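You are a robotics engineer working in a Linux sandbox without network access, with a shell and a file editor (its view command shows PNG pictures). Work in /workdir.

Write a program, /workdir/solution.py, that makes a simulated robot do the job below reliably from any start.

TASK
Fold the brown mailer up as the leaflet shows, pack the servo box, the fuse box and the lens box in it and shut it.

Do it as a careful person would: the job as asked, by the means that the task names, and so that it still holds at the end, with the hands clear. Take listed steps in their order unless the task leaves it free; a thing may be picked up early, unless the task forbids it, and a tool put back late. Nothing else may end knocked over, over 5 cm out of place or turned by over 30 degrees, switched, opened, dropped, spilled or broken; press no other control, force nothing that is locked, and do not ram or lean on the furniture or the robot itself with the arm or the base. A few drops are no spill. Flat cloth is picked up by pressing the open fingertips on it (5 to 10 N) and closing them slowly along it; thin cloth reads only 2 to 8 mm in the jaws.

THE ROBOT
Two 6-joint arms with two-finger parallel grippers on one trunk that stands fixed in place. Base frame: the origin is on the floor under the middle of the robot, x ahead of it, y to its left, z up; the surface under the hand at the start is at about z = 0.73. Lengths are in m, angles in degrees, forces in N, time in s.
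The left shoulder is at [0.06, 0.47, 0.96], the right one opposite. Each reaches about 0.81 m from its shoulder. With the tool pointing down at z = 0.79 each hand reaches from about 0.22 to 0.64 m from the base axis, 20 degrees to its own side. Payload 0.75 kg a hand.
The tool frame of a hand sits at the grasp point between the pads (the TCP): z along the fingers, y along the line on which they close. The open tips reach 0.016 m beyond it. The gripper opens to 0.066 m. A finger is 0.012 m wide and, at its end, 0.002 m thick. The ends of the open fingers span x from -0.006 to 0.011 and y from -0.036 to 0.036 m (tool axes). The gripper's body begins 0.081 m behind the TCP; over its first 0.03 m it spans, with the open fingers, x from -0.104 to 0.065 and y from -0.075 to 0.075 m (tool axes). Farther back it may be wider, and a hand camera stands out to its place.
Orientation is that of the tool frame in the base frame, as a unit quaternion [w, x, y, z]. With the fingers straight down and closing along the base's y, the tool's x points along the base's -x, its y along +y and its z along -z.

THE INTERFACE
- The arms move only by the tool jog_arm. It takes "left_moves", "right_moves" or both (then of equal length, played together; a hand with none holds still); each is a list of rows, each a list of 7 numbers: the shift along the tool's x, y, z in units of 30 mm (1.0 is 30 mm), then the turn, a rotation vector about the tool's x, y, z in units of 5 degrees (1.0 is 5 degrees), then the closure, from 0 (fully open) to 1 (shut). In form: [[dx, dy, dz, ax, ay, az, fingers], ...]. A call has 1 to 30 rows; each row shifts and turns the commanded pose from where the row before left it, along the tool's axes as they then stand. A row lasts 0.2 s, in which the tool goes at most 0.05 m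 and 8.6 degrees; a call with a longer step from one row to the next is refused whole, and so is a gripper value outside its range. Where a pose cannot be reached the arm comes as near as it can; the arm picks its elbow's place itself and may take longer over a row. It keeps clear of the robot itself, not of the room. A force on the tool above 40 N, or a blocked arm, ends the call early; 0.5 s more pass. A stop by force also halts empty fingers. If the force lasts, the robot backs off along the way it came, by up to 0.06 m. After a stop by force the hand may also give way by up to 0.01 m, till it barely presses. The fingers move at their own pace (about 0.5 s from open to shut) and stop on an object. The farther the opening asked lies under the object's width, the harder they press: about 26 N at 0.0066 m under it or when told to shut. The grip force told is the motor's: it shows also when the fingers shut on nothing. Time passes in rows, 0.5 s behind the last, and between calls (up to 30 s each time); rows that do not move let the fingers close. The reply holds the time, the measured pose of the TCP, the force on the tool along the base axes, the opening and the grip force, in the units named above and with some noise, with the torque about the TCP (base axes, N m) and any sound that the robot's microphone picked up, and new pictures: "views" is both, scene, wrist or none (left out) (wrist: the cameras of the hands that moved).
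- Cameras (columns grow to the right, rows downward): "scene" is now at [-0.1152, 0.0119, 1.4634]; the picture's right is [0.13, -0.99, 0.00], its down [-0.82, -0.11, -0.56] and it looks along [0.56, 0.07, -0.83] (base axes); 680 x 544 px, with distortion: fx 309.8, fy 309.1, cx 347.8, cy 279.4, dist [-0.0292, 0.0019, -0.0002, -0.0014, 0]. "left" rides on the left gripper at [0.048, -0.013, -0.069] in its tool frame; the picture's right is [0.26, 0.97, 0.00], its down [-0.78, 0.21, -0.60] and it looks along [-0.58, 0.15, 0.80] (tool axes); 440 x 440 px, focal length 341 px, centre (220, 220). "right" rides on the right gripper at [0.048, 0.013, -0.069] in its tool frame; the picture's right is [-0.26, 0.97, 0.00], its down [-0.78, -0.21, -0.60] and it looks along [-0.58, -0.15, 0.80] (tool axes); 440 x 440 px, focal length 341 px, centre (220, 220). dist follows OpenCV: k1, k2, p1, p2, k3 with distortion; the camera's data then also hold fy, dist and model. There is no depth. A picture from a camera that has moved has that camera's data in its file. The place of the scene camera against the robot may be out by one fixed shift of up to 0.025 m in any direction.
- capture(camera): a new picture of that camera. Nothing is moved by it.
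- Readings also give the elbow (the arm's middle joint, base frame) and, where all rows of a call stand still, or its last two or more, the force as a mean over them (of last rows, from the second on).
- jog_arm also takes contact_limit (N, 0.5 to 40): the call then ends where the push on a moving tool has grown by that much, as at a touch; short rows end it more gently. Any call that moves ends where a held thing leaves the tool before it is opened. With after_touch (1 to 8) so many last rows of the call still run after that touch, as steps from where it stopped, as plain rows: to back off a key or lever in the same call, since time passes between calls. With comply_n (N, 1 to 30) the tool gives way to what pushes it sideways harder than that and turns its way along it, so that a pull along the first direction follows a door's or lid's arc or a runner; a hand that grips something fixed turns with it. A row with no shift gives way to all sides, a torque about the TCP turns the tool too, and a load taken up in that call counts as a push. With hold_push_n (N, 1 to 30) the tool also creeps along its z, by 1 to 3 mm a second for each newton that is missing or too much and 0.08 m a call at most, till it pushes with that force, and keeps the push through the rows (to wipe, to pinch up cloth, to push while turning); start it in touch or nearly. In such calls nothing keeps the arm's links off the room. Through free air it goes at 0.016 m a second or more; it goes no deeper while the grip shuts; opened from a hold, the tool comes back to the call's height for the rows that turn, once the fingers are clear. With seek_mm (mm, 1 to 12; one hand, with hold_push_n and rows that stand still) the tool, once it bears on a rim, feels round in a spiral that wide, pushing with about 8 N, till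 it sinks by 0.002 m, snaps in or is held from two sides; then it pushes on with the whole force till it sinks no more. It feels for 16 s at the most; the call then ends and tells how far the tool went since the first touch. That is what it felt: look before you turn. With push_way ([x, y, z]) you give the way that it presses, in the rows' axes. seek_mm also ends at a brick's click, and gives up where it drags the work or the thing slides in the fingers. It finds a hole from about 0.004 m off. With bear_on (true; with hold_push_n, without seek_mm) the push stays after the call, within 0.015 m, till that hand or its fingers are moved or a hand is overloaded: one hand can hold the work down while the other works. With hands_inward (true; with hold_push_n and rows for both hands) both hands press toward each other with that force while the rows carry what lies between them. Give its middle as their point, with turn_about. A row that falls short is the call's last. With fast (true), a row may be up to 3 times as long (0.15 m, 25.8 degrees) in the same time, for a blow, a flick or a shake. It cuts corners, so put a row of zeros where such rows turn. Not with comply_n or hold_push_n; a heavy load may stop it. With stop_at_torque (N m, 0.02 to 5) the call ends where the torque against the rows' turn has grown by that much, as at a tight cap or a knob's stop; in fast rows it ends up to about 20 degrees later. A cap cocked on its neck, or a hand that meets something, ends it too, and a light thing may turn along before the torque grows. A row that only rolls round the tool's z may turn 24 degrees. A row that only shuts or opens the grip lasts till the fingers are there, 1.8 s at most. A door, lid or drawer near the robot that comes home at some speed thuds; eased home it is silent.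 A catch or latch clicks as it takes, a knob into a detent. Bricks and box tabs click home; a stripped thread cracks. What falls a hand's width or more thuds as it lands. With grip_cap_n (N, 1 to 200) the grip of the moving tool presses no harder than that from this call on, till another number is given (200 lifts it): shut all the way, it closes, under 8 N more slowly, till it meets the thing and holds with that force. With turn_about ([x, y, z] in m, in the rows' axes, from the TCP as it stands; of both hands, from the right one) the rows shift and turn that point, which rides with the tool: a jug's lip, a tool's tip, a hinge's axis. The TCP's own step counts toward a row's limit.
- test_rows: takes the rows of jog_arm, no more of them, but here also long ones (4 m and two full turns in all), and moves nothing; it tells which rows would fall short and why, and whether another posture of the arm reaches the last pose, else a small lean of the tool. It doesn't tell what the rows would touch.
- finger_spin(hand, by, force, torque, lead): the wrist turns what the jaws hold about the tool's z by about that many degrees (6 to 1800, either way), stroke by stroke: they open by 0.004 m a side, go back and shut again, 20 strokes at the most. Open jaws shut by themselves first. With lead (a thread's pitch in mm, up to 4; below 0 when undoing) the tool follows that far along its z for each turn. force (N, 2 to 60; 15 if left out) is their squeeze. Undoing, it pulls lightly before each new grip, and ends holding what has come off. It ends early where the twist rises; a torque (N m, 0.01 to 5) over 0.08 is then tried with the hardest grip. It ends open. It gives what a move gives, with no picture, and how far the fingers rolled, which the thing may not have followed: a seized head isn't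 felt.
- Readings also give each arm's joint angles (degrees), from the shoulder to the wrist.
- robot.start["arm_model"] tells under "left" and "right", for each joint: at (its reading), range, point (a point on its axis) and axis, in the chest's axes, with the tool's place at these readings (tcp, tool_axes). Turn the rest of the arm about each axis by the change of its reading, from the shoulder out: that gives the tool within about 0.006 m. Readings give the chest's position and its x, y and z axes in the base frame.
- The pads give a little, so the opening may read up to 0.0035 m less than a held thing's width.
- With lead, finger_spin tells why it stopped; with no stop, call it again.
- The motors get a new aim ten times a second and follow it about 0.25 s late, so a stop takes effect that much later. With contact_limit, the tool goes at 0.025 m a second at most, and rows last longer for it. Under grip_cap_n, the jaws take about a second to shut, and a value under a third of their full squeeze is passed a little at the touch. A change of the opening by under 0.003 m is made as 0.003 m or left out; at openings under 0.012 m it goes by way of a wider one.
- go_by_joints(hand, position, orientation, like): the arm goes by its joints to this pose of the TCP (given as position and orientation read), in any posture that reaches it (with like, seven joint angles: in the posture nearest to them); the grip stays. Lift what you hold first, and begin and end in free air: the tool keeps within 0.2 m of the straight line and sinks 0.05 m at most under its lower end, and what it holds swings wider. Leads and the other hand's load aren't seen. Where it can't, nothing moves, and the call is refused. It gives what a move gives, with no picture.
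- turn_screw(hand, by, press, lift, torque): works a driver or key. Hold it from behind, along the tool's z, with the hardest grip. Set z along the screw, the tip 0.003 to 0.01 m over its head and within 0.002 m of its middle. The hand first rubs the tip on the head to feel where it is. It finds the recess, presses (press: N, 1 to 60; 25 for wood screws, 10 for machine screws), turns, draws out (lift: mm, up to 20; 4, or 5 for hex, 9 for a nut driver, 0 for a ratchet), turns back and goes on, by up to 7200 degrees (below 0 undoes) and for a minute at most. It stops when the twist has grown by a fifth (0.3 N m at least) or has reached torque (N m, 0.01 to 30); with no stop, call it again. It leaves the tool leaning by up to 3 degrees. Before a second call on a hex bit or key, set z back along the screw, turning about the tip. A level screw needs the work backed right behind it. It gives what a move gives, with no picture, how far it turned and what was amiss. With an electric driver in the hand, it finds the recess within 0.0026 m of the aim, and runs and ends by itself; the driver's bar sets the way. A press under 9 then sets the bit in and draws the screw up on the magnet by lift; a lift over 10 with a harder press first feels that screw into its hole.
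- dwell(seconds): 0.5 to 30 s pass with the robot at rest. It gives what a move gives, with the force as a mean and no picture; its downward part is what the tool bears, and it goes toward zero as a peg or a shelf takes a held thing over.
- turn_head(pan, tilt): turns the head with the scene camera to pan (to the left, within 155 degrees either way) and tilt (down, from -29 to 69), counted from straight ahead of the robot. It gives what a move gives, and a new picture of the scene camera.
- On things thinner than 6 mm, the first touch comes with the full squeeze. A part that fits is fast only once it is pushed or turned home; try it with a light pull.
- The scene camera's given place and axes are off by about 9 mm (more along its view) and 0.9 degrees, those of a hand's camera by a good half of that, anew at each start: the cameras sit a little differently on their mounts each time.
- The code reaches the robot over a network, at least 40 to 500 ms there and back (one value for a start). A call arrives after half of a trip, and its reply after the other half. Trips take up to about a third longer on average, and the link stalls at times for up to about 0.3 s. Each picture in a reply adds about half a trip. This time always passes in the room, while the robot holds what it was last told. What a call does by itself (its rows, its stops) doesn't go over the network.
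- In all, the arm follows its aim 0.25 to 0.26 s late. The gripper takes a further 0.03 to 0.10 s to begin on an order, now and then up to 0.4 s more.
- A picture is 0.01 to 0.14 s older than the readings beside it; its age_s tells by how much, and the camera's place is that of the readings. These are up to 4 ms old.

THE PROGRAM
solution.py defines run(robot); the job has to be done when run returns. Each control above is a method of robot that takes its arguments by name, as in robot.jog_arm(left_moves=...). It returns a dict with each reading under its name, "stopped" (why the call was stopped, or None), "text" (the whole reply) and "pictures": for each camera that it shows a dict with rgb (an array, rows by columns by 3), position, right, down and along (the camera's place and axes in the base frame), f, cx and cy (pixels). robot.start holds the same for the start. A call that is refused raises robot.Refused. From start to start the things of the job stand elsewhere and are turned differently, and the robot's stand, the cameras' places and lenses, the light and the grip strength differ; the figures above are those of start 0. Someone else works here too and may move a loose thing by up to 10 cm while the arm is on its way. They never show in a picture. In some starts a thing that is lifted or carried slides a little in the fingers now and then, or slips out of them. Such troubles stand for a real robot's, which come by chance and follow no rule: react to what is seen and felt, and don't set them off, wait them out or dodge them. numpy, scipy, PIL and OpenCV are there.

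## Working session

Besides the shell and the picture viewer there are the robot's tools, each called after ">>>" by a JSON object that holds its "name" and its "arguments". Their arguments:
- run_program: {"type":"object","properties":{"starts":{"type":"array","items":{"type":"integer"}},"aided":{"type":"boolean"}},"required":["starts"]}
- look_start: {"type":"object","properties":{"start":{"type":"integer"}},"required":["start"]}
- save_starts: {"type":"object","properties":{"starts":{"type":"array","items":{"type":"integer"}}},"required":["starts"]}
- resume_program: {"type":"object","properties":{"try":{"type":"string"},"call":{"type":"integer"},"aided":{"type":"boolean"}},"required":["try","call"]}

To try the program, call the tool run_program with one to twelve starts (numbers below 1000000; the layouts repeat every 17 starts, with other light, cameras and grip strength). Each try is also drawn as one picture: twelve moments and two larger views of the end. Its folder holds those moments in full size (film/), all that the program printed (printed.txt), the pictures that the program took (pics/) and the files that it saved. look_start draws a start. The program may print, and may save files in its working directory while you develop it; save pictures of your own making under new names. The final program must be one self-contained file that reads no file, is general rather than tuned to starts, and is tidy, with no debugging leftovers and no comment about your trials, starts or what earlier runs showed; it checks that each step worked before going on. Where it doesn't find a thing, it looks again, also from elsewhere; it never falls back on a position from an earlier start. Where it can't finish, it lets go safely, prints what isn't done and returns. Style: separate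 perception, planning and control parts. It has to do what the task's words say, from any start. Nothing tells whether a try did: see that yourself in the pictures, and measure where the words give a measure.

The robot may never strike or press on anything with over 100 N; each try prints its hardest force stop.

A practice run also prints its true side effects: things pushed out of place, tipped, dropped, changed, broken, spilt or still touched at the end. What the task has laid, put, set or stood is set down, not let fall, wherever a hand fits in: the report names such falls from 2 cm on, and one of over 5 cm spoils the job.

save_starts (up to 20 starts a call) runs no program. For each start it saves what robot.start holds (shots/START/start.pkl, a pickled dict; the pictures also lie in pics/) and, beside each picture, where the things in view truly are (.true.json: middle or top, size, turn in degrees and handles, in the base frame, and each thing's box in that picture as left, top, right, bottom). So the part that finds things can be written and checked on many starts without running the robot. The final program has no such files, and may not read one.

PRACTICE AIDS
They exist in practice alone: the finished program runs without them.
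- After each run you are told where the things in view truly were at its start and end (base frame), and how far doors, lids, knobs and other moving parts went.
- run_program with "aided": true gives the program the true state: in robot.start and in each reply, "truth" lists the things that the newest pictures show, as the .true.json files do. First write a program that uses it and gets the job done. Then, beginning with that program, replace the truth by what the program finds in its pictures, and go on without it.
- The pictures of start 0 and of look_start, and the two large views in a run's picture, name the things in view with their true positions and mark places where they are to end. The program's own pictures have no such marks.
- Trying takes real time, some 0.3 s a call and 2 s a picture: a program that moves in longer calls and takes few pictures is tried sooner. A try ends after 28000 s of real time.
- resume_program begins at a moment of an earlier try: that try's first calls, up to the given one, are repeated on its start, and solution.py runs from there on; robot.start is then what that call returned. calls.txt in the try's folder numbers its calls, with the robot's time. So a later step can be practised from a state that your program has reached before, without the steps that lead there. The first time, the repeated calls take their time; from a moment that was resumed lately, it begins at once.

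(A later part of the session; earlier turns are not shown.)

```bash
cd /workdir; cat src/m_skills.py
```

```text
FREE_GRIP = {"grip_cap_n": 200}
TOWING_PUSH = 11


class Skills:
    """Looking, travelling and holding: what all steps of the job are made of."""

    def __init__(self, robot):
        self.rig = Rig(robot)
        self.belief = self.rig.belief
        self.bay, self.boxes, self.last_views = None, {}, {}
        self.former = {}  # the angles that folds had before the latest work on them

    def view(self, camera):
        self.last_views[camera] = self.rig.view(camera)
        return self.last_views[camera]

    def look(self, *hands, slip=0.7 * MM):
        """Updates the belief from the scene camera and some hands' cameras; the mailer may have moved by `slip`."""
        self.belief.unsettle(slip, 0.7)
        outcome = updated(self.belief, [self.view(camera) for camera in ("scene", *hands)], self.former)
        self.belief.adopt(outcome.belief)
        return outcome

    def measure(self, hand, hinges, slip=3 * MM):
        """Looks at some hinges from where they are best seen, till their angles are known."""
        joints = {h: read_joints(self.rig.reply, h) for h in SIDE}
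        view, looks = self.last_views[hand].imagined(joints, {h: self.rig.opening(h) for h in SIDE}), 0
        for pose in best_vantages(self.belief, self.obstacles(hand), view, hinges)[:8]:
            with contextlib.suppress(NoWay):
                self.travel(hand, pose, hold=2)
                missed, looks = self.look(hand, slip=slip).missed, looks + 1
                unknown = [name for name in hinges if not self.belief.knows(name) or (name in missed and looks == 1)]
                if not unknown:
                    self.former = {}
                    return
                if looks == 4:
                    break
                self.belief.expect(unknown[0], self.belief.fold(unknown[0]), 30)
        raise Failure(f"the {hinges[0]} part is not to be seen")

    def obstacles(self, hand, belief=None, without=None, load=(), other_at_home=False):
        other = OTHER[hand]
        pose = home(other) if other_at_home else self.rig.pose(other)
        clouds = [box_cloud(box) for box in self.boxes.values() if box.name != without]
        clouds.append(arm_cloud(other, upright_joints(other, pose.position, pose.axes), pose.grip))
        return Obstacles(hand, (belief or self.belief).frames(), self.bay, np.vstack(clouds), load)

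    def both_obstacles(self, **options):
        """The obstacles for each hand while the other is at home."""
        return {hand: self.obstacles(hand, other_at_home=True, **options) for hand in SIDE}

    def travel(self, hand, goal, **options):
        if self.rig.pressing(hand):
            self.retire(hand)
        route = plan_route(self.obstacles(hand), self.rig.goal(hand), goal, waypoints(self.belief, hand))
        self.rig.go(hand, *route, **options)

    def approach(self, hand, plan, back=0.06):
        """Travels to just before the pose that plan() gives, looks again from there, and moves in."""
        for _ in range(3):
            pose = off_table(plan())
            self.travel(hand, above(pose, back), hold=2, **FREE_GRIP)
            self.look(hand)
            if np.linalg.norm(off_table(plan()).position - pose.position) < 0.012:
                pose = off_table(plan())
                self.rig.go(hand, above(pose, back), pose)
                return
        raise Failure("the mailer does not stay in its place")

    def retire(self, hand, back=0.06):
        """Lifts a hand off what it bears on."""
        self.rig.exert(hand, 0)
        pose = self.rig.goal(hand)
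        self.rig.go(hand, shifted(pose, 8 * MM * Z), above(pose, back))

    def go_home(self, hand):
        if np.linalg.norm(self.rig.goal(hand).position - home(hand).position) > 0.03:
            self.travel(hand, home(hand), **FREE_GRIP)

    def let_go(self):
        """Frees both hands from wherever a step has left them, and takes them home."""
        for hand in sorted(SIDE, key=self.rig.pressing):
            self.rig.exert(hand, 0)
            with contextlib.suppress(Failure):
                if self.rig.tip(hand)[2] < TABLE + 0.2:
                    self.rig.grip(hand, grip_for(self.rig.opening(hand) / MM + 10), **FREE_GRIP)
                    self.rig.back_out(hand, 0.06, step=0.012)
            with contextlib.suppress(Failure):
                self.travel(hand, home(hand), **FREE_GRIP)
            self.rig.jump(hand, home(hand))

    def ensure(self, aim, done, act, tries=3):
        """Acts till an aim is seen to be reached; after a mishap the hands let go and all is looked at anew."""
        for _ in range(tries):
            if done():
                return
            try:
                act()
            except Failure as failure:
                print(f"While trying to {aim}: {failure}.")
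                self.let_go()
                self.look(slip=0.01)
        if not done():
            raise Failure(f"could not {aim}")

    @contextlib.contextmanager
    def folding(self, outcomes):
        """Work on hinges: afterwards they are expected at the given (angle, spread), or after a mishap anywhere."""
        before = {name: self.belief.fold(name) for name in outcomes}
        self.former = {name: angle for name, angle in before.items() if abs(outcomes[name][0] - angle) > 12}
        try:
            yield
        except Failure:
            for name, (angle, spread) in outcomes.items():
                self.belief.expect(name, (angle + before[name]) / 2, max(spread, abs(angle - before[name]) / 3))
            raise
        for name, (angle, spread) in outcomes.items():
            self.belief.expect(name, angle, spread)

    def bear_on(self, hand, plan, force, finger=0, back=0.06):
        """Sets fingertips on the place that plan() gives and keeps pressing there."""
        if not self.rig.pressing(hand):
            self.approach(hand, lambda: shifted(plan(), 8 * MM * Z), back)
            self.rig.land(hand, plan())
            self.rig.press(hand, force, finger)

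    def anchor(self, hand):
        """Holds the blank down with both fingers, rocking the hand till they bear alike."""
        rig = self.rig
        if not rig.pressing(hand):
            self.bear_on(hand, lambda: anchor_pose(self.belief, hand), 20)
            self.belief.doubt(hand + " inner", 4)
            for _ in range(4):
                pose = rig.goal(hand)
                axis = unit(np.cross(pose.axes[:, 1], Z))
                torque = rig.torque(hand) @ axis
                if abs(torque) < 0.22:
                    break
                rig.go(hand, swung(pose, pose.position + pose.axes @ TIP, axis, np.clip(0.8 * torque, -0.6, 0.6)), hold=2)

    def tow(self, place):
        """Slides the mailer toward a place under a fingertip of each hand."""
        rig = self.rig
        holds, place = tow_plan(self.belief, self.both_obstacles(), place)
        for hand in SIDE:
            self.go_home(hand)
        for hand, hold in holds.items():
            self.bear_on(hand, lambda: towing_pose(self.belief, hand, hold), TOWING_PUSH)
        start, offsets = self.belief.x[POSE].copy(), {hand: np.zeros(3) for hand in SIDE}
        held = {hand: rig.goal(hand)._replace(position=rig.pose(hand).position) for hand in SIDE}
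        self.belief.x[POSE] = place
        self.belief.loosen(POSE, (5 * MM, 5 * MM, 0.04))
        for leg in np.split(np.linspace(start, place, 11)[1:], (4, 7, 9)):
            paths = {hand: [towed(held[hand], start, step) for step in leg] for hand in SIDE}
            for hand, path in paths.items():
                rig.exert(hand, TOWING_PUSH * (0.33 * unit(path[-1].position - rig.pose(hand).position) - Z))
            rig.move({hand: [shifted(pose, offsets[hand]) for pose in paths[hand]] for hand in SIDE}, step=0.008)
            for hand, path in paths.items():
                offsets[hand] += 0.8 * (path[-1].position - rig.pose(hand).position) * (1, 1, 0)
        for hand in SIDE:
            rig.exert(hand, -TOWING_PUSH * Z)
        rig.move({hand: [shifted(rig.goal(hand), rig.lag(hand))] for hand in SIDE})
        for hand in SIDE:
            self.retire(hand)
        self.look(*SIDE)

    def bend(self, hand, hinge, top, pose, panel, lever, moment):
        """Pushes a hinge over to an angle, holds it there till the crease has set, and eases off."""
        def normal(angle):
            return inner_normal(self.belief, panel, {hinge: angle})

        def short_of(angle):
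            return shifted(pose(angle), -0.012 * normal(angle))

        self.approach(hand, lambda: short_of(self.belief.fold(hinge)))
        start = self.belief.fold(hinge)
        for part in np.array_split(np.linspace(start, top, 2 + int((top - start) / 7)), 2):
            self.rig.exert(hand, normal(part[-1]) * moment / lever)
            self.rig.go(hand, *map(pose, part), step=0.012 * min(1, lever / 0.1))
        self.rig.wait(10)
        self.rig.exert(hand, 0)
        end = max(start, 0.55 * top - 15)
        self.rig.go(hand, *map(pose, np.linspace(top, end, 6)), short_of(end), step=0.015)
        self.retire(hand)


class Boxes(Skills):
    """Finding and moving the small boxes."""

    def standing_height(self, place):
        frames, point = self.belief.frames(), vec(*place[:2], TABLE + CARD)[None]
        return CARD if min(panel_gap(frames, name, point) for name in PANELS) < 2 * MM else 0.0

    def sight_box(self, hand, name, near):
        """Updates a box's place from a hand's camera; tells whether the box is near that place."""
        box = fit_box(self.belief, self.view(hand), name, near, self.standing_height(near))
        if box and box.place[1] < self.bay.left + 0.08:
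            self.boxes[name] = box
            return True
        return False

    def inspect(self, name, near):
        """Looks closely at a place where a box may be."""
        target = vec(*near[:2], TABLE + BOX_HEIGHT)
        hands = sorted(SIDE, key=lambda hand: np.linalg.norm(target - SHOULDER[hand]))
        for hand, spin in itertools.product(hands[:1 + (abs(near[1]) < 0.1)], (0, 150)):
            pose = vantage_near(self.obstacles(hand), target, 0.2, 0, -20 * (spin > 0) + 20 * (spin == 0), spin, 0.025)
            if pose is not None:
                with contextlib.suppress(NoWay):
                    self.travel(hand, pose, hold=2)
                    if self.sight_box(hand, name, target):
                        return True
        return False

    def search_views(self):
        """Views of the bay: the scene camera's with the arms out of its way, then the hands' from above."""
        for hand in SIDE:
            self.go_home(hand)
        yield self.view("scene")
        middle = (self.bay.left + self.bay.right) / 2
        for hand, x, y in itertools.product(SIDE, (0.27, 0.46), (0.22, 0.05)):
            pose = vantage_near(self.obstacles(hand), vec(x, middle + SIDE[hand] * y, TABLE), 0.32, 0, 10, 90)
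            if pose is not None:
                self.go_home(OTHER[hand])
                self.travel(hand, pose, hold=2)
                yield self.view(hand)

    def find_box(self, name):
        last, tried = self.boxes.pop(name, None), []
        centre = last.place[:2] if last else vec(0.38, (self.bay.left + self.bay.right) / 2)
        for view in self.search_views():
            spots = spot_boxes(self.belief, view, name, self.bay)
            for spot in sorted(spots, key=lambda spot: np.linalg.norm(spot - centre) + (spot[1] > self.bay.left)):
                taken = [box.place[:2] for box in self.boxes.values()]
                if all(np.linalg.norm(spot - other) > 0.015 for other in tried + taken):
                    if self.inspect(name, spot):
                        return
                    tried.append(spot)
        raise Failure(f"the {name} box is not to be seen")

    def box(self, name):
        if name not in self.boxes:
            self.find_box(name)
        return self.boxes[name]

    def check_boxes(self, names):
        """Finds those of some boxes again that the scene camera does not show where they were."""
        view = self.view("scene")
        for name in names:
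            box = self.boxes.get(name)
            spots = spot_boxes(self.belief, view, name, self.bay)
            if box is None or not (any(np.linalg.norm(spot - box.place[:2]) < 0.015 for spot in spots)
                                   or self.inspect(name, box.place)):
                self.find_box(name)

    def grasps(self, name):
        """The grasps for a box; for one at the bay's border they may reach over it."""
        box = self.box(name)
        grasps = rated_grasps(box, self.both_obstacles(without=name))
        if not grasps:
            self.bay.clearings.append(box.place)
        return grasps or rated_grasps(box, self.both_obstacles(without=name))

    def holds(self, hand, width):
        return width - 4.5 * MM < self.rig.opening(hand) < width + 2 * MM

    def pick(self, name, grasp):
        """Grips a box, if it is still where the grasp was planned; tells whether it does."""
        rig, hand, planned = self.rig, grasp.hand, self.boxes[name]
        self.go_home(OTHER[hand])
        self.travel(hand, shifted(grasp_pose(planned, grasp), HOVER * Z), hold=2, **FREE_GRIP)
        if not self.sight_box(hand, name, planned.place):
            self.find_box(name)
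            return False
        turned = wrap(self.boxes[name].yaw - planned.yaw, 180)
        box = self.boxes[name] = self.boxes[name]._replace(yaw=planned.yaw + turned)
        if abs(turned) > 8 or np.linalg.norm(box.place - planned.place) > 8 * MM:
            return False
        pose = grasp_pose(box, grasp)
        rig.go(hand, shifted(pose, 0.025 * Z), hold=1)
        rig.land(hand, pose, step=0.006, hold=1)
        if rig.lag(hand)[2] < 4 * MM:
            rig.grip(hand, 1.0, hold=4, grip_cap_n=15)
            if self.holds(hand, grasp_width(box, grasp)):
                return True
            rig.grip(hand, pose.grip, **FREE_GRIP)
        rig.shift(hand, HOVER * Z)
        return False

    def transfer(self, name, grasp, target, inside=False):
        """Carries a box, low over the table, to a target and sees where it has come to stand."""
        if not self.pick(name, grasp):
            return
        rig, hand, box = self.rig, grasp.hand, self.boxes[name]
        held = grasp_pose(box, grasp)
        obstacles = self.obstacles(hand, without=name, load=(box_cloud(box) - held.position) @ held.axes)
        over, down = (pose._replace(grip=1.0) for pose in (way_in(target, grasp, inside), grasp_pose(target, grasp)))
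        stops = [shifted(held, 0.025 * Z)._replace(grip=1.0), over]
        beside = shifted(down, self.belief.point(-20, SIDE[hand] * 160, 28) - target.place)
        if inside and obstacles.room_at(beside) > CLEARANCE:
            stops.insert(1, beside)
        try:
            route = [pose for a, b in zip(stops, stops[1:])
                     for pose in plan_route(obstacles, a, b, waypoints(self.belief, hand))]
            rig.arms[hand].carrying = True
            rig.go(hand, stops[0], step=0.012)
            rig.go(hand, *route, hold=2)
            if not self.holds(hand, grasp_width(box, grasp)):
                raise Failure(f"the {name} box has slipped out")
            down = shifted(down, -rig.lag(hand) * (1, 1, 0))
            rig.go(hand, shifted(down, 6 * MM * Z), step=0.015)
            rig.go(hand, down, step=0.003, hold=1)
        except Failure:
            del self.boxes[name]
            raise
        finally:
            rig.arms[hand].carrying = False
        self.boxes[name] = target
        rig.grip(hand, grasp_pose(target, grasp, 5).grip, **FREE_GRIP)
        rig.go(hand, shifted(way_in(target, grasp, inside), 0 * Z if inside else 0.04 * Z), step=0.02, hold=2)
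        if not (self.sight_box(hand, name, target.place) or self.inspect(name, target.place)):
            self.find_box(name)

    def park(self, names, zones, later=None):
        """Moves one of some boxes out of some zones, if it may be to where it is no hindrance later and easy to pack."""
        packing = supposed(self.belief, work_places(self.bay)[1], OPEN_BOX) if later else self.belief
        for name in names:
            plan = parking_plan(self.box(name), self.grasps(name), self.bay, self.both_obstacles(without=name), zones, later,
                                slot(packing, name), self.both_obstacles(belief=packing, without=name))
            if plan:
                return self.transfer(name, *plan)
        raise NoWay(f"no free place for the {' or '.join(names)} box")

    def make_room(self, needed, later):
        """Clears the outlines `needed` of boxes, and as far as there is room also those needed `later`."""
        def standing_in(zones):
            return [name for name in BOX_SIZE if zones.gap(self.box(name)) < 2 * MM]

        needed, later = Zones(needed), Zones(later)
        self.check_boxes(BOX_SIZE)
        self.ensure("move the boxes out of the way", lambda: not standing_in(needed),
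                    lambda: self.park(standing_in(needed), needed, later), tries=8)
```

```bash
cd /workdir; cat src/k_control.py; cat src/h_layout.py
```

```text
# ----------------------------------------------------------------------------
# Control
# ----------------------------------------------------------------------------

SAG_PER_METRE = np.radians([0, 2.65, 1.3, 5.5, 5.5, 0])
UNLOADED_PLAY = np.radians([0.3, 0.22, 0.29, 0.22, 0.13, 0.34])
JOINT_STIFFNESS = vec(55, 265, 227, 37, 37, 10)


def blend(a, b, share):
    swing = from_rotvec(share * to_rotvec(a.axes.T @ b.axes))
    return Pose(a.position + share * (b.position - a.position), a.axes @ swing, b.grip)


def steps_between(a, b, step, step_angle):
    angle = np.degrees(np.linalg.norm(to_rotvec(a.axes.T @ b.axes)))
    return max(1, int(np.ceil(max(np.linalg.norm(b.position - a.position) / step, angle / step_angle) - 1e-6)))


def subdivide(paths, step, step_angle):
    """The paths of one or two hands, cut together into short steps; their first poses are left out."""
    length = max(len(path) for path in paths.values())
    paths = {hand: path + path[-1:] * (length - len(path)) for hand, path in paths.items()}
    fine = {hand: [] for hand in paths}
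    for k in range(1, length):
        count = max(steps_between(path[k - 1], path[k], step, step_angle) for path in paths.values())
        for hand, path in paths.items():
            fine[hand] += [blend(path[k - 1], path[k], (i + 1) / count) for i in range(count)]
    return fine


def jog_row(a, b):
    shift = a.axes.T @ (b.position - a.position) / 0.03
    swing = np.degrees(to_rotvec(a.axes.T @ b.axes)) / 5
    return [float(value) for value in (*shift, *swing, b.grip)]


class Arm:
    """What an arm was last told: the true pose wanted, and the command that makes up for its errors.

    `push` is the force that the hand is to exert at `pusher`, a point in the tool's frame.
    """

    def __init__(self, hand, goal, command, joints):
        self.hand, self.goal, self.command, self.joints = hand, goal, command, joints
        self.slack, self.push, self.pusher = np.zeros(6), np.zeros(3), TIP
        self.carrying = False

    def command_for(self, pose, belief):
        zeros, foot = belief.x[ZEROS[self.hand]], belief.x[FOOT[self.hand]]
        true = inverse_kinematics(self.hand, pose.position - foot, pose.axes, self.joints + zeros)
        if true is None:
            raise Failure(f"the {self.hand} arm cannot reach {np.round(pose.position, 3)}")
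        tool, axes, pivots, directions = chain(self.hand, true)
        sag = SAG_PER_METRE * (directions * np.cross(tool - 0.12 * axes[:, 2] - pivots, -Z)).sum(1)
        torques = (directions * np.cross(tool + axes @ self.pusher - pivots, self.push)).sum(1)
        joints = true - zeros + torques / JOINT_STIFFNESS
        play = UNLOADED_PLAY + 0.42 * np.abs(sag)
        self.slack = np.clip(self.slack + 6 * (joints - self.joints), -play, play)
        self.joints, self.goal = joints, pose
        return Pose(*chain(self.hand, joints + self.slack - sag)[:2], pose.grip)


class Rig:
    """Moves the hands in true coordinates, with the calibration held in the belief."""

    def __init__(self, robot):
        self.robot, self.reply, self.belief, self.arms = robot, robot.start, Belief(), {}
        self.clicks = 0
        for hand in SIDE:
            self.resync(hand, 0.0)

    def call(self, name, **arguments):
        try:
            reply = getattr(self.robot, name)(**arguments)
        except self.robot.Refused as refusal:
            raise Failure(f"{name} was refused ({refusal})") from refusal
        self.clicks += str(reply.get("heard")).count("click")
        self.reply = {**self.reply, "pictures": {}, "heard": None, **reply}
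        return self.reply

    def resync(self, hand, grip, command=None):
        """Takes the arm's command to be its measured pose, as it is after a stop."""
        command = command or Pose(*read_pose(self.reply, hand), grip)
        self.arms[hand] = Arm(hand, self.pose(hand, grip), command, read_joints(self.reply, hand))

    def pose(self, hand, grip=None):
        tool = self.belief.arm(hand, read_joints(self.reply, hand))[:2]
        return Pose(*tool, self.arms[hand].goal.grip if grip is None else grip)

    def goal(self, hand):
        return self.arms[hand].goal

    def opening(self, hand):
        return self.reply[hand + "_gripper_width"]

    def tip(self, hand, finger=0):
        position, axes, _ = self.pose(hand)
        return position + axes @ (TIP + Y * finger * self.opening(hand) / 2)

    def torque(self, hand):
        return vec(*self.reply[hand + "_wrist_torque"])

    def lag(self, hand):
        return self.pose(hand).position - self.goal(hand).position

    def jump(self, hand, pose):
        """Goes by the joints to a pose in free air; the command is then known exactly."""
        self.command_by_joints(hand, pose)
        self.resync(hand, self.goal(hand).grip, self.arms[hand].command)

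    def command_by_joints(self, hand, pose):
        x, y, z, w = Rotation.from_matrix(pose.axes).as_quat()
        self.call("go_by_joints", hand=hand, position=[float(c) for c in pose.position],
                  orientation=[float(c) for c in (w, x, y, z)])
        self.arms[hand].command = pose._replace(grip=self.arms[hand].command.grip)

    def move(self, paths, step=0.03, step_angle=6.5, hold=0, **options):
        """Moves one or both hands along straight lines through poses."""
        wanted = subdivide({h: [self.goal(h)] + list(path) for h, path in paths.items()}, step, step_angle)
        commands = {h: [self.arms[h].command_for(p, self.belief) for p in path]
                    for h, path in wanted.items()}
        self.follow({h: path + path[-1:] * hold for h, path in commands.items()}, options)

    def follow(self, commands, options):
        while any(commands.values()):
            commands = subdivide({h: [self.arms[h].command] + path for h, path in commands.items()}, 0.048, 8.4)
            played = self.play({h: path[:30] for h, path in commands.items()}, options)
            commands = {h: path[played:] for h, path in commands.items()}

    def play(self, commands, options):
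        """Sends one call's worth of commands and tells how many of them were carried out."""
        rows = {h + "_moves": [jog_row(a, b) for a, b in zip([self.arms[h].command] + path, path)]
                for h, path in commands.items()}
        reply = self.call("jog_arm", **rows, **options)
        stop = reply["stopped"] or ("out of reach" if "out of reach" in reply["text"] else "")
        row = re.search(r"stopped in row (\d+)", reply["text"])
        played = int(row.group(1)) if row else max(len(path) for path in commands.values())
        for hand, path in commands.items():
            self.arms[hand].command = path[played - 1]
        if "left the tool" in stop and not any(self.arms[hand].carrying for hand in commands):
            self.take_up_again(commands)
        elif stop:
            for hand in SIDE:
                self.resync(hand, self.arms[hand].command.grip)
            raise Failure(f"a move was cut short ({stop})")
        return played

    def take_up_again(self, moving):
        """Restores the commands that a harmless stop has reset to where the hands then were."""
        wanted = {hand: arm.command for hand, arm in self.arms.items()}
        for hand, arm in self.arms.items():
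            arm.command = Pose(*read_pose(self.reply, hand), wanted[hand].grip)
            if hand not in moving:
                self.follow({hand: [wanted[hand]]}, {})
        for hand in moving:
            self.command_by_joints(hand, wanted[hand])

    def go(self, hand, *poses, **options):
        self.move({hand: poses}, **options)

    def shift(self, hand, by, **options):
        self.go(hand, shifted(self.goal(hand), by), **options)

    def grip(self, hand, grip, hold=2, **options):
        self.go(hand, self.goal(hand)._replace(grip=grip), hold=hold, **options)

    def land(self, hand, pose, step=0.004, **options):
        """Goes slowly to a nearby pose, making up for how far the hand now is beside its goal."""
        self.go(hand, shifted(pose, -self.lag(hand) * (1, 1, 0)), step=step, **options)

    def back_out(self, hand, distance, **options):
        self.shift(hand, -distance * self.goal(hand).axes[:, 2], **options)

    def exert(self, hand, force, finger=0, at=TIP):
        """Sets the force that a point of a finger is to exert in the moves that follow."""
        self.arms[hand].push = np.zeros(3) + force
        self.arms[hand].pusher = at + Y * finger * self.opening(hand) / 2

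    def press(self, hand, force, finger=0):
        """Makes a hand push down with a force where it stands; 0 lets go."""
        start = self.arms[hand].push
        for share in (0.4, 1.0) if force else (1.0,):
            self.exert(hand, start + share * (-Z * force - start), finger)
            self.go(hand, self.goal(hand))

    def pressing(self, hand):
        return self.arms[hand].push.any()

    def wait(self, seconds):
        self.call("dwell", seconds=seconds)

    def view(self, camera):
        return View(camera, self.call("capture", camera=camera))


def work_places(bay):
    """Where the mailer is to lie (x, y, yaw): while it is flat, and once its back wall is up."""
    y = np.clip(0, bay.right + 0.245, bay.right + 0.31)
    return vec(min(0.28, bay.far - 0.29), y, 0), vec(0.38, y, 0)


def supposed(belief, place, folds=()):
    """The belief with the mailer at another place and, where given, with other folds."""
    other = belief.copy()
    other.x[POSE] = place
    for name in folds:
        other.x[FOLD[name]] = np.radians(folds[name])
    return other


def lies_at(belief, place, distance, degrees):
    off = belief.x[POSE] - place
    return np.hypot(*off[:2]) < distance and abs(off[2]) < np.radians(degrees)


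def tow_holds(belief, hand):
    spots = [(hand + " outer", 0, 138), (hand + " outer", 40, 138), (hand + " back ear", 86, 118),
             (hand + " wing", 175, 105), ("lid", 190, 55), ("back", 86, 55), ("floor", 0, 55)]
    return [TowHold(*spot, angles) for spot in spots if all(abs(belief.fold(name)) < 4 for name in lineage(spot[0]))
            for angles in ((32, 0, -90), (25, 0, 0), (15, 15, 90), (25, 25, -90), (15, -15, 90))]


def tow_plan(belief, obstacles, place):
    """A hold on the mailer for each hand, and how far toward a place they can tow it."""
    def fits(hand, hold):
        return all(obstacles[hand].room_at(pose, table=False) > 0.012 for pose in poses(hand, hold))

    def poses(hand, hold):
        return [above(towing_pose(belief, hand, hold))] + [towing_pose(step, hand, hold) for step in way]

    def apart(holds):
        return all(cKDTree(body_cloud(left)).query(body_cloud(right))[0].min() > 0.03
                   for left, right in zip(*map(poses, SIDE, holds)))

    start = belief.x[POSE]
    for share in (1, 0.5, 0.25):
        way = [supposed(belief, start + k * share * (place - start)) for k in (0, 0.25, 0.5, 0.75, 1)]
        options = [[hold for hold in tow_holds(belief, hand) if fits(hand, hold)] for hand in SIDE]
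        for holds in itertools.product(*options):
            if apart(holds):
                return dict(zip(SIDE, holds)), way[-1].x[POSE]
    raise NoWay("the hands cannot reach the mailer to tow it")


FLAT_WORK_ROOM = ((-30, 30, -245, 245), (150, 218, 130, 245))  # rectangles of u and v; v counts toward the lead hand
UPRIGHT_WORK_ROOM = ((-170, 62, -225, 225), (-110, 100, -172, 172), (-25, 65, -260, 260))


def lead_hand(bay):
    """The hand that reaches best over the middle of the work."""
    return "left" if work_places(bay)[0][1] > -0.03 else "right"


def work_room(bay, place, rectangles):
    """The outlines of the room that the hands need on the table round the mailer."""
    scale = vec(1, SIDE[lead_hand(bay)]) * MM
    return [place[:2] + np.array([(u0, v0), (u1, v0), (u1, v1), (u0, v1)]) * scale for u0, u1, v0, v1 in rectangles]


def swept_room(belief, place):
    """The outlines that the mailer's low panels pass through on the way to a place."""
    return [outline[:, :2] for step in np.linspace(belief.x[POSE], place, 12)
            for outline in panel_outlines(supposed(belief, step).frames()).values()
            if outline[:, 2].min() < TABLE + 0.025]


class Zones:
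    """Parts of the table that are to be free of boxes."""

    def __init__(self, outlines):
        self.grid = TableMap(2 * MM, (0, -0.6), (0.8, 1.3))
        free = np.ones(self.grid.places.shape[:2], np.uint8)
        for outline in outlines:
            cv2.fillPoly(free, [self.cells(outline)[:, ::-1].astype(np.int32)], 0)
        self.distance = cv2.distanceTransform(free, cv2.DIST_L2, 5) * self.grid.cell

    def cells(self, points):
        return np.round((points[:, :2] - self.grid.places[0, 0]) / self.grid.cell).astype(int)

    def gap(self, box):
        return self.distance[tuple(self.cells(box_rim(box)).T)].min()


def box_rim(box):
    shares = np.array([(a, b, 0) for a in (-0.5, -0.25, 0, 0.25, 0.5) for b in (-0.5, 0, 0.5)])
    return box.place + (shares * BOX_SIZE[box.name]) @ rot(Z, box.yaw).T


Grasp = namedtuple("Grasp", "hand quarter tilt")  # with an even quarter turn the jaws span the box's width
GRASPS = list(itertools.starmap(Grasp, itertools.product(SIDE, range(4), (0, 10, 18, 26, -12, -24))))
HOVER = 0.07
SLOTS = {"servo": (6, -32, 0), "fuse": (26, 25, 90), "lens": (-19, 25, 90)}  # u, v, yaw
OPEN_BOX = {"front": 90, "back": 90, **{f"{side} {part}": 90 for side in SIDE
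                                        for part in ("front ear", "back ear", "outer", "top", "inner")}}


def grasp_width(box, grasp):
    return BOX_SIZE[box.name][1 - grasp.quarter % 2]


def grasp_pose(box, grasp, play=18):
    """The hand round a box with its jaws `play` millimetres wider than the box."""
    axes = rot(Z, box.yaw + 90 * grasp.quarter) @ DOWN @ rot(Y, grasp.tilt)
    return at_tip(box.place + 7 * MM * Z, axes, grip_for(grasp_width(box, grasp) / MM + play))


def way_in(box, grasp, inside):
    """From where a box is lowered to its place, and to where the hand backs off."""
    pose = grasp_pose(box, grasp, 5)
    return shifted(pose, -0.085 * pose.axes[:, 2] if inside else 0.03 * Z)


def slot(belief, name):
    u, v, yaw = SLOTS[name]
    return Box(name, belief.point(u, v, CARD / MM), np.degrees(belief.x[2]) + yaw)


def is_packed(belief, box):
    return np.all(np.abs((box_rim(box) - belief.point(4, 0, 0)) @ belief.axes[:, :2]) < vec(48, 74) * MM)


def rated_grasps(box, obstacles, grasps=GRASPS):
    """The grasps that fit round a box where it stands, each with the room that it has."""
    rated = {}
    for grasp in grasps:
        pose = grasp_pose(box, grasp)
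        room = min(obstacles[grasp.hand].room_at(shifted(pose, Z * lift), table=False) for lift in (0, 0.03, HOVER))
        if room > 4 * MM:
            rated[grasp] = min(room, (FULL_OPENING - grasp_width(box, grasp)) / 2)
    return rated


def best_transfer(grasps, target, obstacles, inside):
    """Of some rated grasps, the one with the most room for setting the box down at a target: (grasp, target) or None.

    The target may come back turned by half a turn.
    """
    best, most = None, 2 * MM
    for (grasp, room), half_turn in itertools.product(grasps.items(), (0, 180)):
        turned = target._replace(yaw=target.yaw + half_turn)
        for pose in (grasp_pose(turned, grasp, 5), way_in(turned, grasp, inside)):
            room = min(room, 0.02, obstacles[grasp.hand].room_at(pose, table=False)) if room > most else room
        if room > most:
            best, most = (grasp, turned), room
    return best


def parking_plan(box, grasps, bay, obstacles, zones, later, target, packing_obstacles):
    """A grasp and a place outside some zones for a box, or None.

    Near places are preferred, those outside the zones `later`, and those from which one grasp takes the box to its target.
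    """
    packing = [grasp for grasp in GRASPS if best_transfer({grasp: 1}, target, packing_obstacles, True)]
    places = [Box(box.name, vec(x, y, TABLE), yaw) for x in np.arange(bay.far - 0.03, 0.22, -0.0125)
              for y in np.arange(bay.right + 0.032, bay.left - 0.02, 0.0125) for yaw in (0, 90, 45, 135)]
    costed = [(np.linalg.norm(place.place - box.place) + 0.3 * bool(later and later.gap(place) < 6 * MM), place)
              for place in places if within_bay(bay, box_rim(place)) and zones.gap(place) > 6 * MM]
    best, least = None, np.inf
    for cost, place in sorted(costed, key=lambda item: item[0]):
        if cost < min(least, 0.75) and abs(place.place[1] - box.place[1]) < 0.3:
            cost += 0 if rated_grasps(place, packing_obstacles, packing) else 0.2 if later else np.inf
            transfer = cost < least and best_transfer(grasps, place, obstacles, False)
            if transfer:
                best, least = transfer, cost
    return best


def within_bay(bay, points):
    return np.all((points[:, :2] > (0.2, bay.right + 0.012)) & (points[:, :2] < (bay.far - 0.008, bay.left)))
```

```bash
cd /workdir; cat src/c_belief.py
```

```text
# ----------------------------------------------------------------------------
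# Perception
# ----------------------------------------------------------------------------

def white_balanced(image):
    """The image with the colour cast of its light, nearly grey parts taken out."""
    pixels = image[::4, ::4].reshape(-1, 3) + 1
    warmth = np.log(pixels[:, 0] / pixels[:, 2])
    grey = pixels[(pixels[:, 1] > 80) & (pixels.max(1) < 245) & (warmth > -0.35) & (warmth < 0.16)]
    return image / np.median(grey / grey[:, 1:2], 0) if len(grey) > 200 else image


class View:
    """A picture with the readings that belong to it."""

    def __init__(self, name, reply):
        picture = reply["pictures"][name]
        self.name, self.rgb = name, np.ascontiguousarray(picture["rgb"])
        self.focal = vec(picture["f"], picture.get("fy", picture["f"]))
        self.centre = vec(picture["cx"], picture["cy"])
        self.dist = picture.get("dist", np.zeros(5))
        self.position = vec(*picture["position"])
        self.axes = Rotation.from_matrix(np.array([picture[k] for k in ("right", "down", "along")]).T).as_matrix()
        self.joints = {hand: read_joints(reply, hand) for hand in SIDE}
        self.opening = {hand: reply[hand + "_gripper_width"] for hand in SIDE}
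        if name in SIDE:
            position, axes = read_pose(reply, name)
            self.position, self.axes = axes.T @ (self.position - position), axes.T @ self.axes
        self.smooth = white_balanced(cv2.GaussianBlur(self.rgb.astype(np.float32), (0, 0), 0.8))

    def imagined(self, joints, opening):
        """The geometry of a view that this hand's camera would have with the arms at other joint angles."""
        view = copy.copy(self)
        view.joints, view.opening = joints, opening
        return view


class Camera:
    """A view's camera at an estimated pose."""

    def __init__(self, view, position, axes):
        self.view, self.position, self.axes = view, position, axes

    def depth(self, points):
        return (points - self.position) @ self.axes[:, 2]

    def project(self, points):
        local = (points - self.position) @ self.axes
        p = local[..., :2] / np.maximum(local[..., 2:], 0.005)
        k1, k2, p1, p2 = self.view.dist[:4]
        if k1:
            p = np.clip(p, -2, 2)
            x, y, r2 = p[..., 0], p[..., 1], (p * p).sum(-1)
            p = p * (1 + k1 * r2 + k2 * r2 * r2)[..., None] + np.stack(
                [2 * p1 * x * y + p2 * (r2 + 2 * x * x), p1 * (r2 + 2 * y * y) + 2 * p2 * x * y], -1)
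        return p * self.view.focal + self.view.centre

    def gradient(self, points, normals):
        """How many pixels along `normals` the points' pictures move for each metre that they move."""
        here = self.project(points)
        return np.stack([((self.project(points + 1e-5 * d) - here) * normals).sum(-1) / 1e-5 for d in (X, Y, Z)], -1)


POSE = slice(0, 3)
FOLD = {name: 3 + k for k, name in enumerate(HINGES)}
ZEROS = {"left": slice(19, 25), "right": slice(25, 31)}
MOUNT = {"left": slice(31, 37), "right": slice(37, 43), "scene": slice(43, 49)}
FOOT = {"left": slice(49, 52), "right": slice(52, 55)}
CALIBRATION, JITTER = slice(19, 55), slice(55, 61)


class Belief:
    """Gaussian estimate of the mailer's pose and folds and of the errors in joint zeros, cameras and arm feet.

    The last six entries hold the pose error of the one picture that is being fitted.
    """

    def __init__(self):
        self.x = np.zeros(JITTER.stop)
        spread = np.full(JITTER.stop, 1e-4)
        spread[POSE] = 0.3, 0.3, 1.0
        for hand in SIDE:
            spread[ZEROS[hand]] = np.radians([1.2, 0.7, 0.7, 3.5, 2.0, 3.0])
            spread[FOOT[hand]] = 5 * MM, 5 * MM, 2 * MM
            spread[MOUNT[hand]] = [4 * MM] * 3 + [0.007] * 3
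        spread[MOUNT["scene"]] = [15 * MM] * 3 + [0.012] * 3
        self.cov = np.diag(spread ** 2)
        self.jitter = np.repeat([0.5 * MM, 0.002], 3)

    def copy(self):
        return copy.deepcopy(self)

    def reset(self, index, value, spread):
        self.x[index] = value
        self.cov[index, :] = 0
        self.cov[:, index] = 0
        self.loosen(index, spread)

    def loosen(self, index, spread):
        extra = np.zeros(len(self.x))
        extra[index] = np.square(spread)
        self.cov += np.diag(extra)

    def spread(self, index):
        return np.sqrt(np.diag(self.cov)[index])

    def expect(self, name, degrees, spread):
        self.reset(FOLD[name], np.radians(degrees), np.radians(spread))

    def knows(self, name):
        return self.spread(FOLD[name]) < np.radians(3.5)

    def doubt(self, name, spread):
        self.loosen(FOLD[name], np.radians(spread))

    def unsettle(self, slip, creep):
        """Allows for the mailer having slipped (m) and for its raised folds having crept (degrees)."""
        self.loosen(POSE, (slip, slip, slip / 0.12))
        for name in HINGES:
            if any(self.fold(hinge) > 4 for hinge in lineage(name)):
                self.doubt(name, creep)

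    def adopt(self, other):
        self.x, self.cov = other.x.copy(), other.cov.copy()

    def end_calibration(self):
        """Holds the robot's errors fixed from now on; what is left of them is put down to the single pictures."""
        self.reset(CALIBRATION, self.x[CALIBRATION], 1e-5)
        self.jitter = 1.6 * self.jitter

    @property
    def origin(self):
        return vec(self.x[0], self.x[1], TABLE)

    @property
    def axes(self):
        return turn(Z, self.x[2])

    def fold(self, name):
        return np.degrees(self.x[FOLD[name]])

    def frames(self, folds=None):
        angles = {name: self.x[k] for name, k in FOLD.items()}
        angles.update({name: np.radians(angle) for name, angle in (folds or {}).items()})
        return panel_frames(self.origin, self.axes, angles)

    def point(self, u, v, z, panel="floor", folds=None):
        """Where a point of a panel is, given in flat coordinates (mm); `folds` overrides angles."""
        rotation, shift = self.frames(folds)[panel]
        return rotation @ vec(u, v, z) * MM + shift

    def arm(self, hand, joints):
        tool, axes, pivots, directions = chain(hand, joints + self.x[ZEROS[hand]])
        return tool + self.x[FOOT[hand]], axes, pivots + self.x[FOOT[hand]], directions

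    def camera(self, view):
        mount, jitter = self.x[MOUNT[view.name]], self.x[JITTER]
        position, axes = view.position + mount[:3], from_rotvec(mount[3:]) @ view.axes
        if view.name in SIDE:
            tool, tool_axes = self.arm(view.name, view.joints[view.name])[:2]
            position, axes = tool + tool_axes @ position, tool_axes @ axes
        return Camera(view, position + jitter[:3], from_rotvec(jitter[3:]) @ axes)

    def jacobian(self, view, panels, points, gradients):
        """Change of measurements with the state, given their gradients in the places of panel points."""
        rows = np.zeros((len(points), len(self.x)))

        def swing(pivot, axis):
            return (np.cross(axis, points - pivot) * gradients).sum(1)

        rows[:, :2], rows[:, 2] = gradients[:, :2], swing(self.origin, Z)
        frames = self.frames()
        for name, column in FOLD.items():
            moved = np.isin(panels, [p for p in PANELS if name in lineage(p)])
            rotation, shift = frames[name]
            rows[:, column] = moved * swing(rotation @ PANELS[name].hinge + shift, rotation @ PANELS[name].axis)
        eye, carrier = self.camera(view).position, np.eye(3)
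        if view.name in SIDE:
            _, carrier, pivots, directions = self.arm(view.name, view.joints[view.name])
            rows[:, ZEROS[view.name]] = -np.stack([swing(*joint) for joint in zip(pivots, directions)], 1)
            rows[:, FOOT[view.name]] = -gradients
        for columns, axes in ((MOUNT[view.name], carrier), (JITTER, np.eye(3))):
            rows[:, columns] = -np.hstack([gradients @ axes, np.cross(points - eye, gradients) @ axes])
        return rows


def card_mask(view):
    """The pixels that have the colour of brown card."""
    red, green, blue = np.moveaxis(np.log(view.smooth + 4), 2, 0)
    warmth = red - blue
    return (warmth > 0.22) & (warmth < 0.95) & (red - green > 0.15 * warmth) & (red - green < 0.62 * warmth)


def robot_mask(belief, view, spread=20):
    """The pixels that the robot may cover, with all that is black within `spread` pixels of its arms."""
    camera, mask = belief.camera(view), np.zeros(view.rgb.shape[:2], np.uint8)

    def cover(solid):
        between = np.vstack([(solid[:, None] * t + solid * (1 - t)).reshape(-1, 3) for t in (0.2, 0.5, 1)])
        between = between[camera.depth(between) > 0.015]
        if len(between):
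            cv2.fillConvexPoly(mask, cv2.convexHull(camera.project(between).astype(np.int32)), 1)

    for hand in SIDE:
        tool, axes, pivots, _ = belief.arm(hand, view.joints[hand])
        for part in both_fingers(FINGER, view.opening[hand]) + ([] if hand == view.name else HAND_BODY):
            cover(tool + part @ axes.T)
        if hand != view.name:
            cover(np.vstack([pivots[k] + box_corners([-30] * 3, [30] * 3) for k in (2, 3)]))
    if spread:
        dark = (view.smooth.max(2) < 75) & ~card_mask(view) & (grown(mask, spread) > 0)
        mask |= cv2.morphologyEx(dark.astype(np.uint8), cv2.MORPH_OPEN, np.ones((7, 7), np.uint8))
    for y in np.arange(-0.6, 0.6, 0.1):
        cover(np.array([(x, y + dy, PLATE_TOP) for x in (0, PLATE_FRONT) for dy in (0, 0.1)]))
    return grown(mask, 4)


def grown(mask, pixels):
    return cv2.dilate(mask, np.ones((2 * pixels + 1,) * 2, np.uint8))


class TableMap:
    """A grid over the table, seen from above; rows run along x and columns along y."""

    def __init__(self, cell, corner=(0.05, -0.5), size=(0.75, 1.2)):
        self.cell = cell
        rows, columns = np.mgrid[0:int(size[0] / cell), 0:int(size[1] / cell)]
        self.places = vec(*corner) + cell * np.stack([rows, columns], -1)
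        self.xs, self.ys = self.places[:, 0, 0], self.places[0, :, 1]

    def sample(self, camera, image, height):
        points = np.dstack([self.places, np.full(self.places.shape[:2], TABLE + height)])
        pixels = np.where(camera.depth(points)[..., None] > 0.03, camera.project(points), -9)
        return cv2.remap(image.astype(np.float32), pixels.astype(np.float32), None, cv2.INTER_LINEAR)


def match_mailer(belief, view, yaws):
    """Where on the table the mailer's shape, folded as believed, best covers the card in a view: x, y and yaw."""
    grid, half, camera = TableMap(4 * MM), 90, belief.camera(view)
    evidence = np.where(robot_mask(belief, view) | (view.smooth.max(2) < 45), 0, np.where(card_mask(view), 1, -1))
    evidence = np.pad(grid.sample(camera, evidence, 0), half)
    trial, best = belief.copy(), (-np.inf,)
    for trial.x[2] in yaws:
        shape = np.zeros((2 * half + 1,) * 2, np.uint8)
        for name, (rotation, shift) in trial.frames().items():
            rays = PANELS[name].outline @ rotation.T + shift - camera.position
            cast = camera.position + rays * (TABLE - camera.position[2]) / np.minimum(rays[:, 2:], -0.01)
            cv2.fillPoly(shape, [np.round((cast - trial.origin)[:, 1::-1] / grid.cell + half).astype(np.int32)], 1)
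        scores = cv2.matchTemplate(evidence, 2 * shape.astype(np.float32) - grown(shape, 6), cv2.TM_CCORR)
        cell = np.unravel_index(np.argmax(scores), scores.shape)
        best = max(best, (scores[cell], *grid.places[cell], trial.x[2]))
    return vec(*best[1:])


Edges = namedtuple("Edges", "panels points pixels normals outline")


def visible_edges(belief, view):
    """The edge pieces that a view should show. On the mailer's outline, the normals point away from the card."""
    camera, frames = belief.camera(view), belief.frames()
    points = np.array([flat @ frames[name][0].T + frames[name][1] for name, flat in zip(EDGE_PANELS, EDGE_POINTS)])
    pixels, depth = camera.project(points), camera.depth(points[:, 2])
    tangents = pixels[:, -1] - pixels[:, 0]
    keep = ((depth > 0.04) & (np.linalg.norm(tangents, axis=1) > 2.5)
            & np.all((pixels[:, 2] > -30) & (pixels[:, 2] < vec(*view.rgb.shape[1::-1]) + 30), 1))
    panels, points, pixels, depth, tangents = (a[keep] for a in (EDGE_PANELS, points, pixels, depth, tangents))
    middle, pixel_size = points[:, 2], depth[:, None] / view.focal[0]
    across = unit(np.cross(points[:, -1] - points[:, 0], middle - camera.position))
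    probes = [middle + side * reach * across for reach in (0.3 * MM, 3 * pixel_size) for side in (-1, 1)]
    ranges, faces = cast_rays(frames, camera.position, np.vstack(probes))
    ranges, faces = ranges.reshape(4, -1), faces.reshape(4, -1, 3)
    empty = np.isinf(ranges)
    unhidden = np.abs(np.minimum(*ranges[:2]) - 1) * depth < 2.5 * MM
    outline = (empty[0] != empty[1]) & np.all(empty[:2] == empty[2:], 0)
    crease = ~empty.any(0) & (np.linalg.norm(faces[0] - faces[1], axis=1) > 0.5) & (pixel_size[:, 0] < 1.1 * MM)
    away = camera.project(middle + np.where(empty[0], -1, 1)[:, None] * MM * across) - pixels[:, 2]
    normals = unit(tangents[:, ::-1] * (-1, 1))
    normals *= np.sign((away * normals).sum(1))[:, None]
    keep = unhidden & (outline | crease)
    return Edges(*(a[keep] for a in (panels, points, pixels, normals, outline)))


def find_steps(view, mask, edges, reach, count=4):
    """For each edge piece, the offsets of the clearest steps along its normal and their odds of being that edge."""
    offsets = np.arange(-reach - 2.0, reach + 2.1, 0.5)
    line = edges.pixels[:, :, None] + offsets[:, None] * edges.normals[:, None, None]
    where = [line[..., 1], line[..., 0]]
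    hidden = map_coordinates(mask, where, order=0, cval=1).any(1)
    red, blue = (map_coordinates(view.smooth[..., k], where, order=1).mean(1) for k in (0, 2))
    signal = np.where(hidden, np.nan, np.where(edges.outline[:, None], red - blue, red))
    fall = np.nan_to_num(signal[:, :-6] - signal[:, 6:])
    fall = np.where(edges.outline[:, None], fall, np.abs(fall))
    before, at, after = fall[:, :-2], fall[:, 1:-1], fall[:, 2:]
    contrast = at / (np.maximum(red[:, 1:-7], red[:, 7:-1]) + 20)
    odds = np.where(edges.outline[:, None], 600 * (contrast - 0.09), 300 * (contrast - 0.05))
    odds = np.clip(odds, 0, np.where(edges.outline, 100, 25)[:, None])
    odds *= (at > before) & (at >= after) & (before > 0) & (after > 0)
    fine = offsets[4:-4] + 0.25 * (before - after) / np.minimum(before - 2 * at + after, -1e-6)
    best = np.argsort(-odds / (1 + (offsets[4:-4] / reach) ** 2), 1)[:, :count]
    return np.take_along_axis(fine, best, 1), np.take_along_axis(odds, best, 1)


def best_pairing(mean, cov, rows, steps, odds, noise, width=24):
    """Pairs edge pieces with steps by a beam search over Kalman updates: the best mean, covariance and score."""
    means, covs, scores = mean[None], cov[None], np.zeros(1)
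    for k in np.argsort(np.einsum("ij,jk,ik->i", rows, cov, rows) / (odds.max(1) + 1e-9)):
        gains = covs @ rows[k]
        variances = (gains @ rows[k] + noise[k] ** 2)[:, None]
        errors = steps[k] - (means @ rows[k])[:, None]
        rewards = np.log(odds[k] + 1e-9) - 0.5 * (np.log(2 * np.pi * variances) + errors ** 2 / variances)
        skip = np.where(rewards.max(1) > 1, -2.0, 0.0)
        options = scores[:, None] + np.column_stack([rewards, skip])
        parents, picks = np.unravel_index(np.argsort(-options, None)[:width], options.shape)
        alive = options[parents, picks] > options.max() - 25
        parents, picks = parents[alive], picks[alive]
        weighted = gains[parents] / variances[parents] * (picks < len(odds[k]))[:, None]
        means = means[parents] + weighted * errors[parents, np.minimum(picks, len(odds[k]) - 1), None]
        covs = covs[parents] - weighted[:, :, None] * gains[parents, None]
        scores = options[parents, picks]
    return means[0], covs[0], scores[0]


def edge_model(belief, view, edges):
    """How the edges' places (in pixels along their normals) change with the state, and how true the model is."""
    gradients = belief.camera(view).gradient(edges.points[:, 2], edges.normals)
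    error = np.where(edges.outline, 0.3, 0.6) * MM * np.linalg.norm(gradients, axis=1)
    return belief.jacobian(view, edges.panels, edges.points[:, 2], gradients), error


def uncovered(mask, edges):
    return ~map_coordinates(mask, edges.pixels.T[::-1], order=0, cval=1).any(0)


Fit = namedtuple("Fit", "belief score found missed")


def fit_edges(prior, view, mask, begin):
    """Fits the mailer's edges in a view, setting out from the state `begin`.

    Also gives a score, the share of the outline that was found, and the panels whose outline was not.
    """
    fit = prior.copy()
    fit.x = begin.copy()
    for slack, limit in ((1.5, 60), (1.0, 40), (0.6, 8), (0.5, 4)):
        edges = visible_edges(fit, view)
        if len(edges.panels) < 4:
            return Fit(prior, 0, 0, set())
        rows, error = edge_model(fit, view, edges)
        reach = np.clip(3 * np.sqrt(np.einsum("ij,jk,ik->i", rows, prior.cov, rows).max()), 4, limit)
        steps, odds = find_steps(view, mask, edges, np.ceil(reach))
        noise = np.hypot(slack, error)
        change, fit.cov, score = best_pairing(prior.x - fit.x, prior.cov, rows, steps, odds, noise)
        fit.x = fit.x + change
    found = np.any((np.abs(steps - (rows @ change)[:, None]) < 2.5 * noise[:, None]) & (odds > 0), 1)
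    expected = edges.outline & uncovered(mask, edges)
    found, panels = found[expected], edges.panels[expected]
    missed = {name for name in PANELS if (panels == name).sum() >= 4 and found[panels == name].mean() < 0.35}
    return Fit(fit, score, found.mean() if len(found) else 1, missed)


def fit_mailer(belief, view):
    """The best fit of the mailer in a view; folds that are little known are tried from several angles."""
    prior, mask = belief.copy(), robot_mask(belief, view)
    prior.reset(JITTER, 0, prior.jitter)
    best = fit_edges(prior, view, mask, prior.x)
    for index in FOLD.values():
        base, count = best.belief.x, int(np.degrees(prior.spread(index)) / 7.4)
        for angle in prior.x[index] + np.radians(15) * np.arange(-count, count + 1):
            if count and abs(angle - base[index]) > np.radians(7) and np.radians(-8) < angle < np.radians(135):
                begin = base.copy()
                begin[index] = angle
                best = max(best, fit_edges(prior, view, mask, begin), key=lambda fit: fit.score)
    best.belief.reset(JITTER, 0, 1e-4)
    return best


def search_mailer(belief, view):
    """The best fit of the mailer in a view when it may lie anywhere on the table."""
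    moved = belief.copy()
    moved.reset(POSE, match_mailer(belief, view, np.radians(np.arange(-180, 180, 4))), (0.02, 0.02, 0.1))
    moved.cov[POSE, POSE] += np.diag(np.square([*2 * belief.spread(MOUNT[view.name])[:2], 0]))
    return fit_mailer(moved, view)


def trusted(fit):
    return fit.score > 10 and fit.found >= (0.5 if fit.score > 25 else 0.75)


Outcome = namedtuple("Outcome", "score belief seen missed")


def fit_in_turn(belief, views, score):
    """Fits several views one after another; `seen` names the cameras whose views fitted."""
    seen, missed = set(), set()
    for view in views:
        fit = fit_mailer(belief, view)
        missed |= fit.missed
        if trusted(fit):
            belief, score, seen = fit.belief, score + fit.score, seen | {view.name}
    return Outcome(score, belief, seen, missed)


def updated(belief, views, former):
    """The best outcome of fitting some views of one moment; the first is the scene camera's.

    The views are tried from the belief as it is, as it would be after a knock, and with the `former` angles of folds
    that were just worked on. Where that leaves something unexplained, they are also tried with the mailer anywhere
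    on the table and with the missed panels folded otherwise.
    """
    def best_with(prior, odds):
        outcomes.extend(fit_in_turn(prior, order, odds) for order in [views, views[::-1]][:len(views)])
        return max(outcomes, key=lambda outcome: outcome.score)

    outcomes, knocked = [], belief.copy()
    knocked.unsettle(8 * MM, 5)
    best_with(belief, 0)
    best = best_with(knocked, -8)
    if former:
        unchanged = knocked.copy()
        for name, angle in former.items():
            unchanged.expect(name, angle, 7)
        best = best_with(unchanged, -12)
    if "scene" not in best.seen:
        fit = search_mailer(knocked, views[0])
        if trusted(fit):
            knocked.reset(POSE, fit.belief.x[POSE], (8 * MM, 8 * MM, 0.07))
            best = best_with(knocked, -12)
    if best.missed:
        knocked.x = best.belief.x.copy()
        for name in {hinge for panel in best.missed for hinge in lineage(panel)}:
            knocked.doubt(name, 30 if name in best.missed else 6)
        best = best_with(knocked, -14)
    return best


def spreads_after(belief, view):
    """The spreads that the belief would have after a view."""
    edges, cov = visible_edges(belief, view), belief.cov.copy()
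    cov[JITTER, JITTER] = np.diag(belief.jitter ** 2)
    rows, error = edge_model(belief, view, edges)
    noise = np.hypot(0.5, error) * np.where(edges.outline, 1.5, 3)
    rows = (rows / noise[:, None])[uncovered(robot_mask(belief, view, 0), edges)]
    return np.sqrt(np.diag(cov - cov @ rows.T @ np.linalg.solve(rows @ cov @ rows.T + np.eye(len(rows)), rows @ cov)))
```

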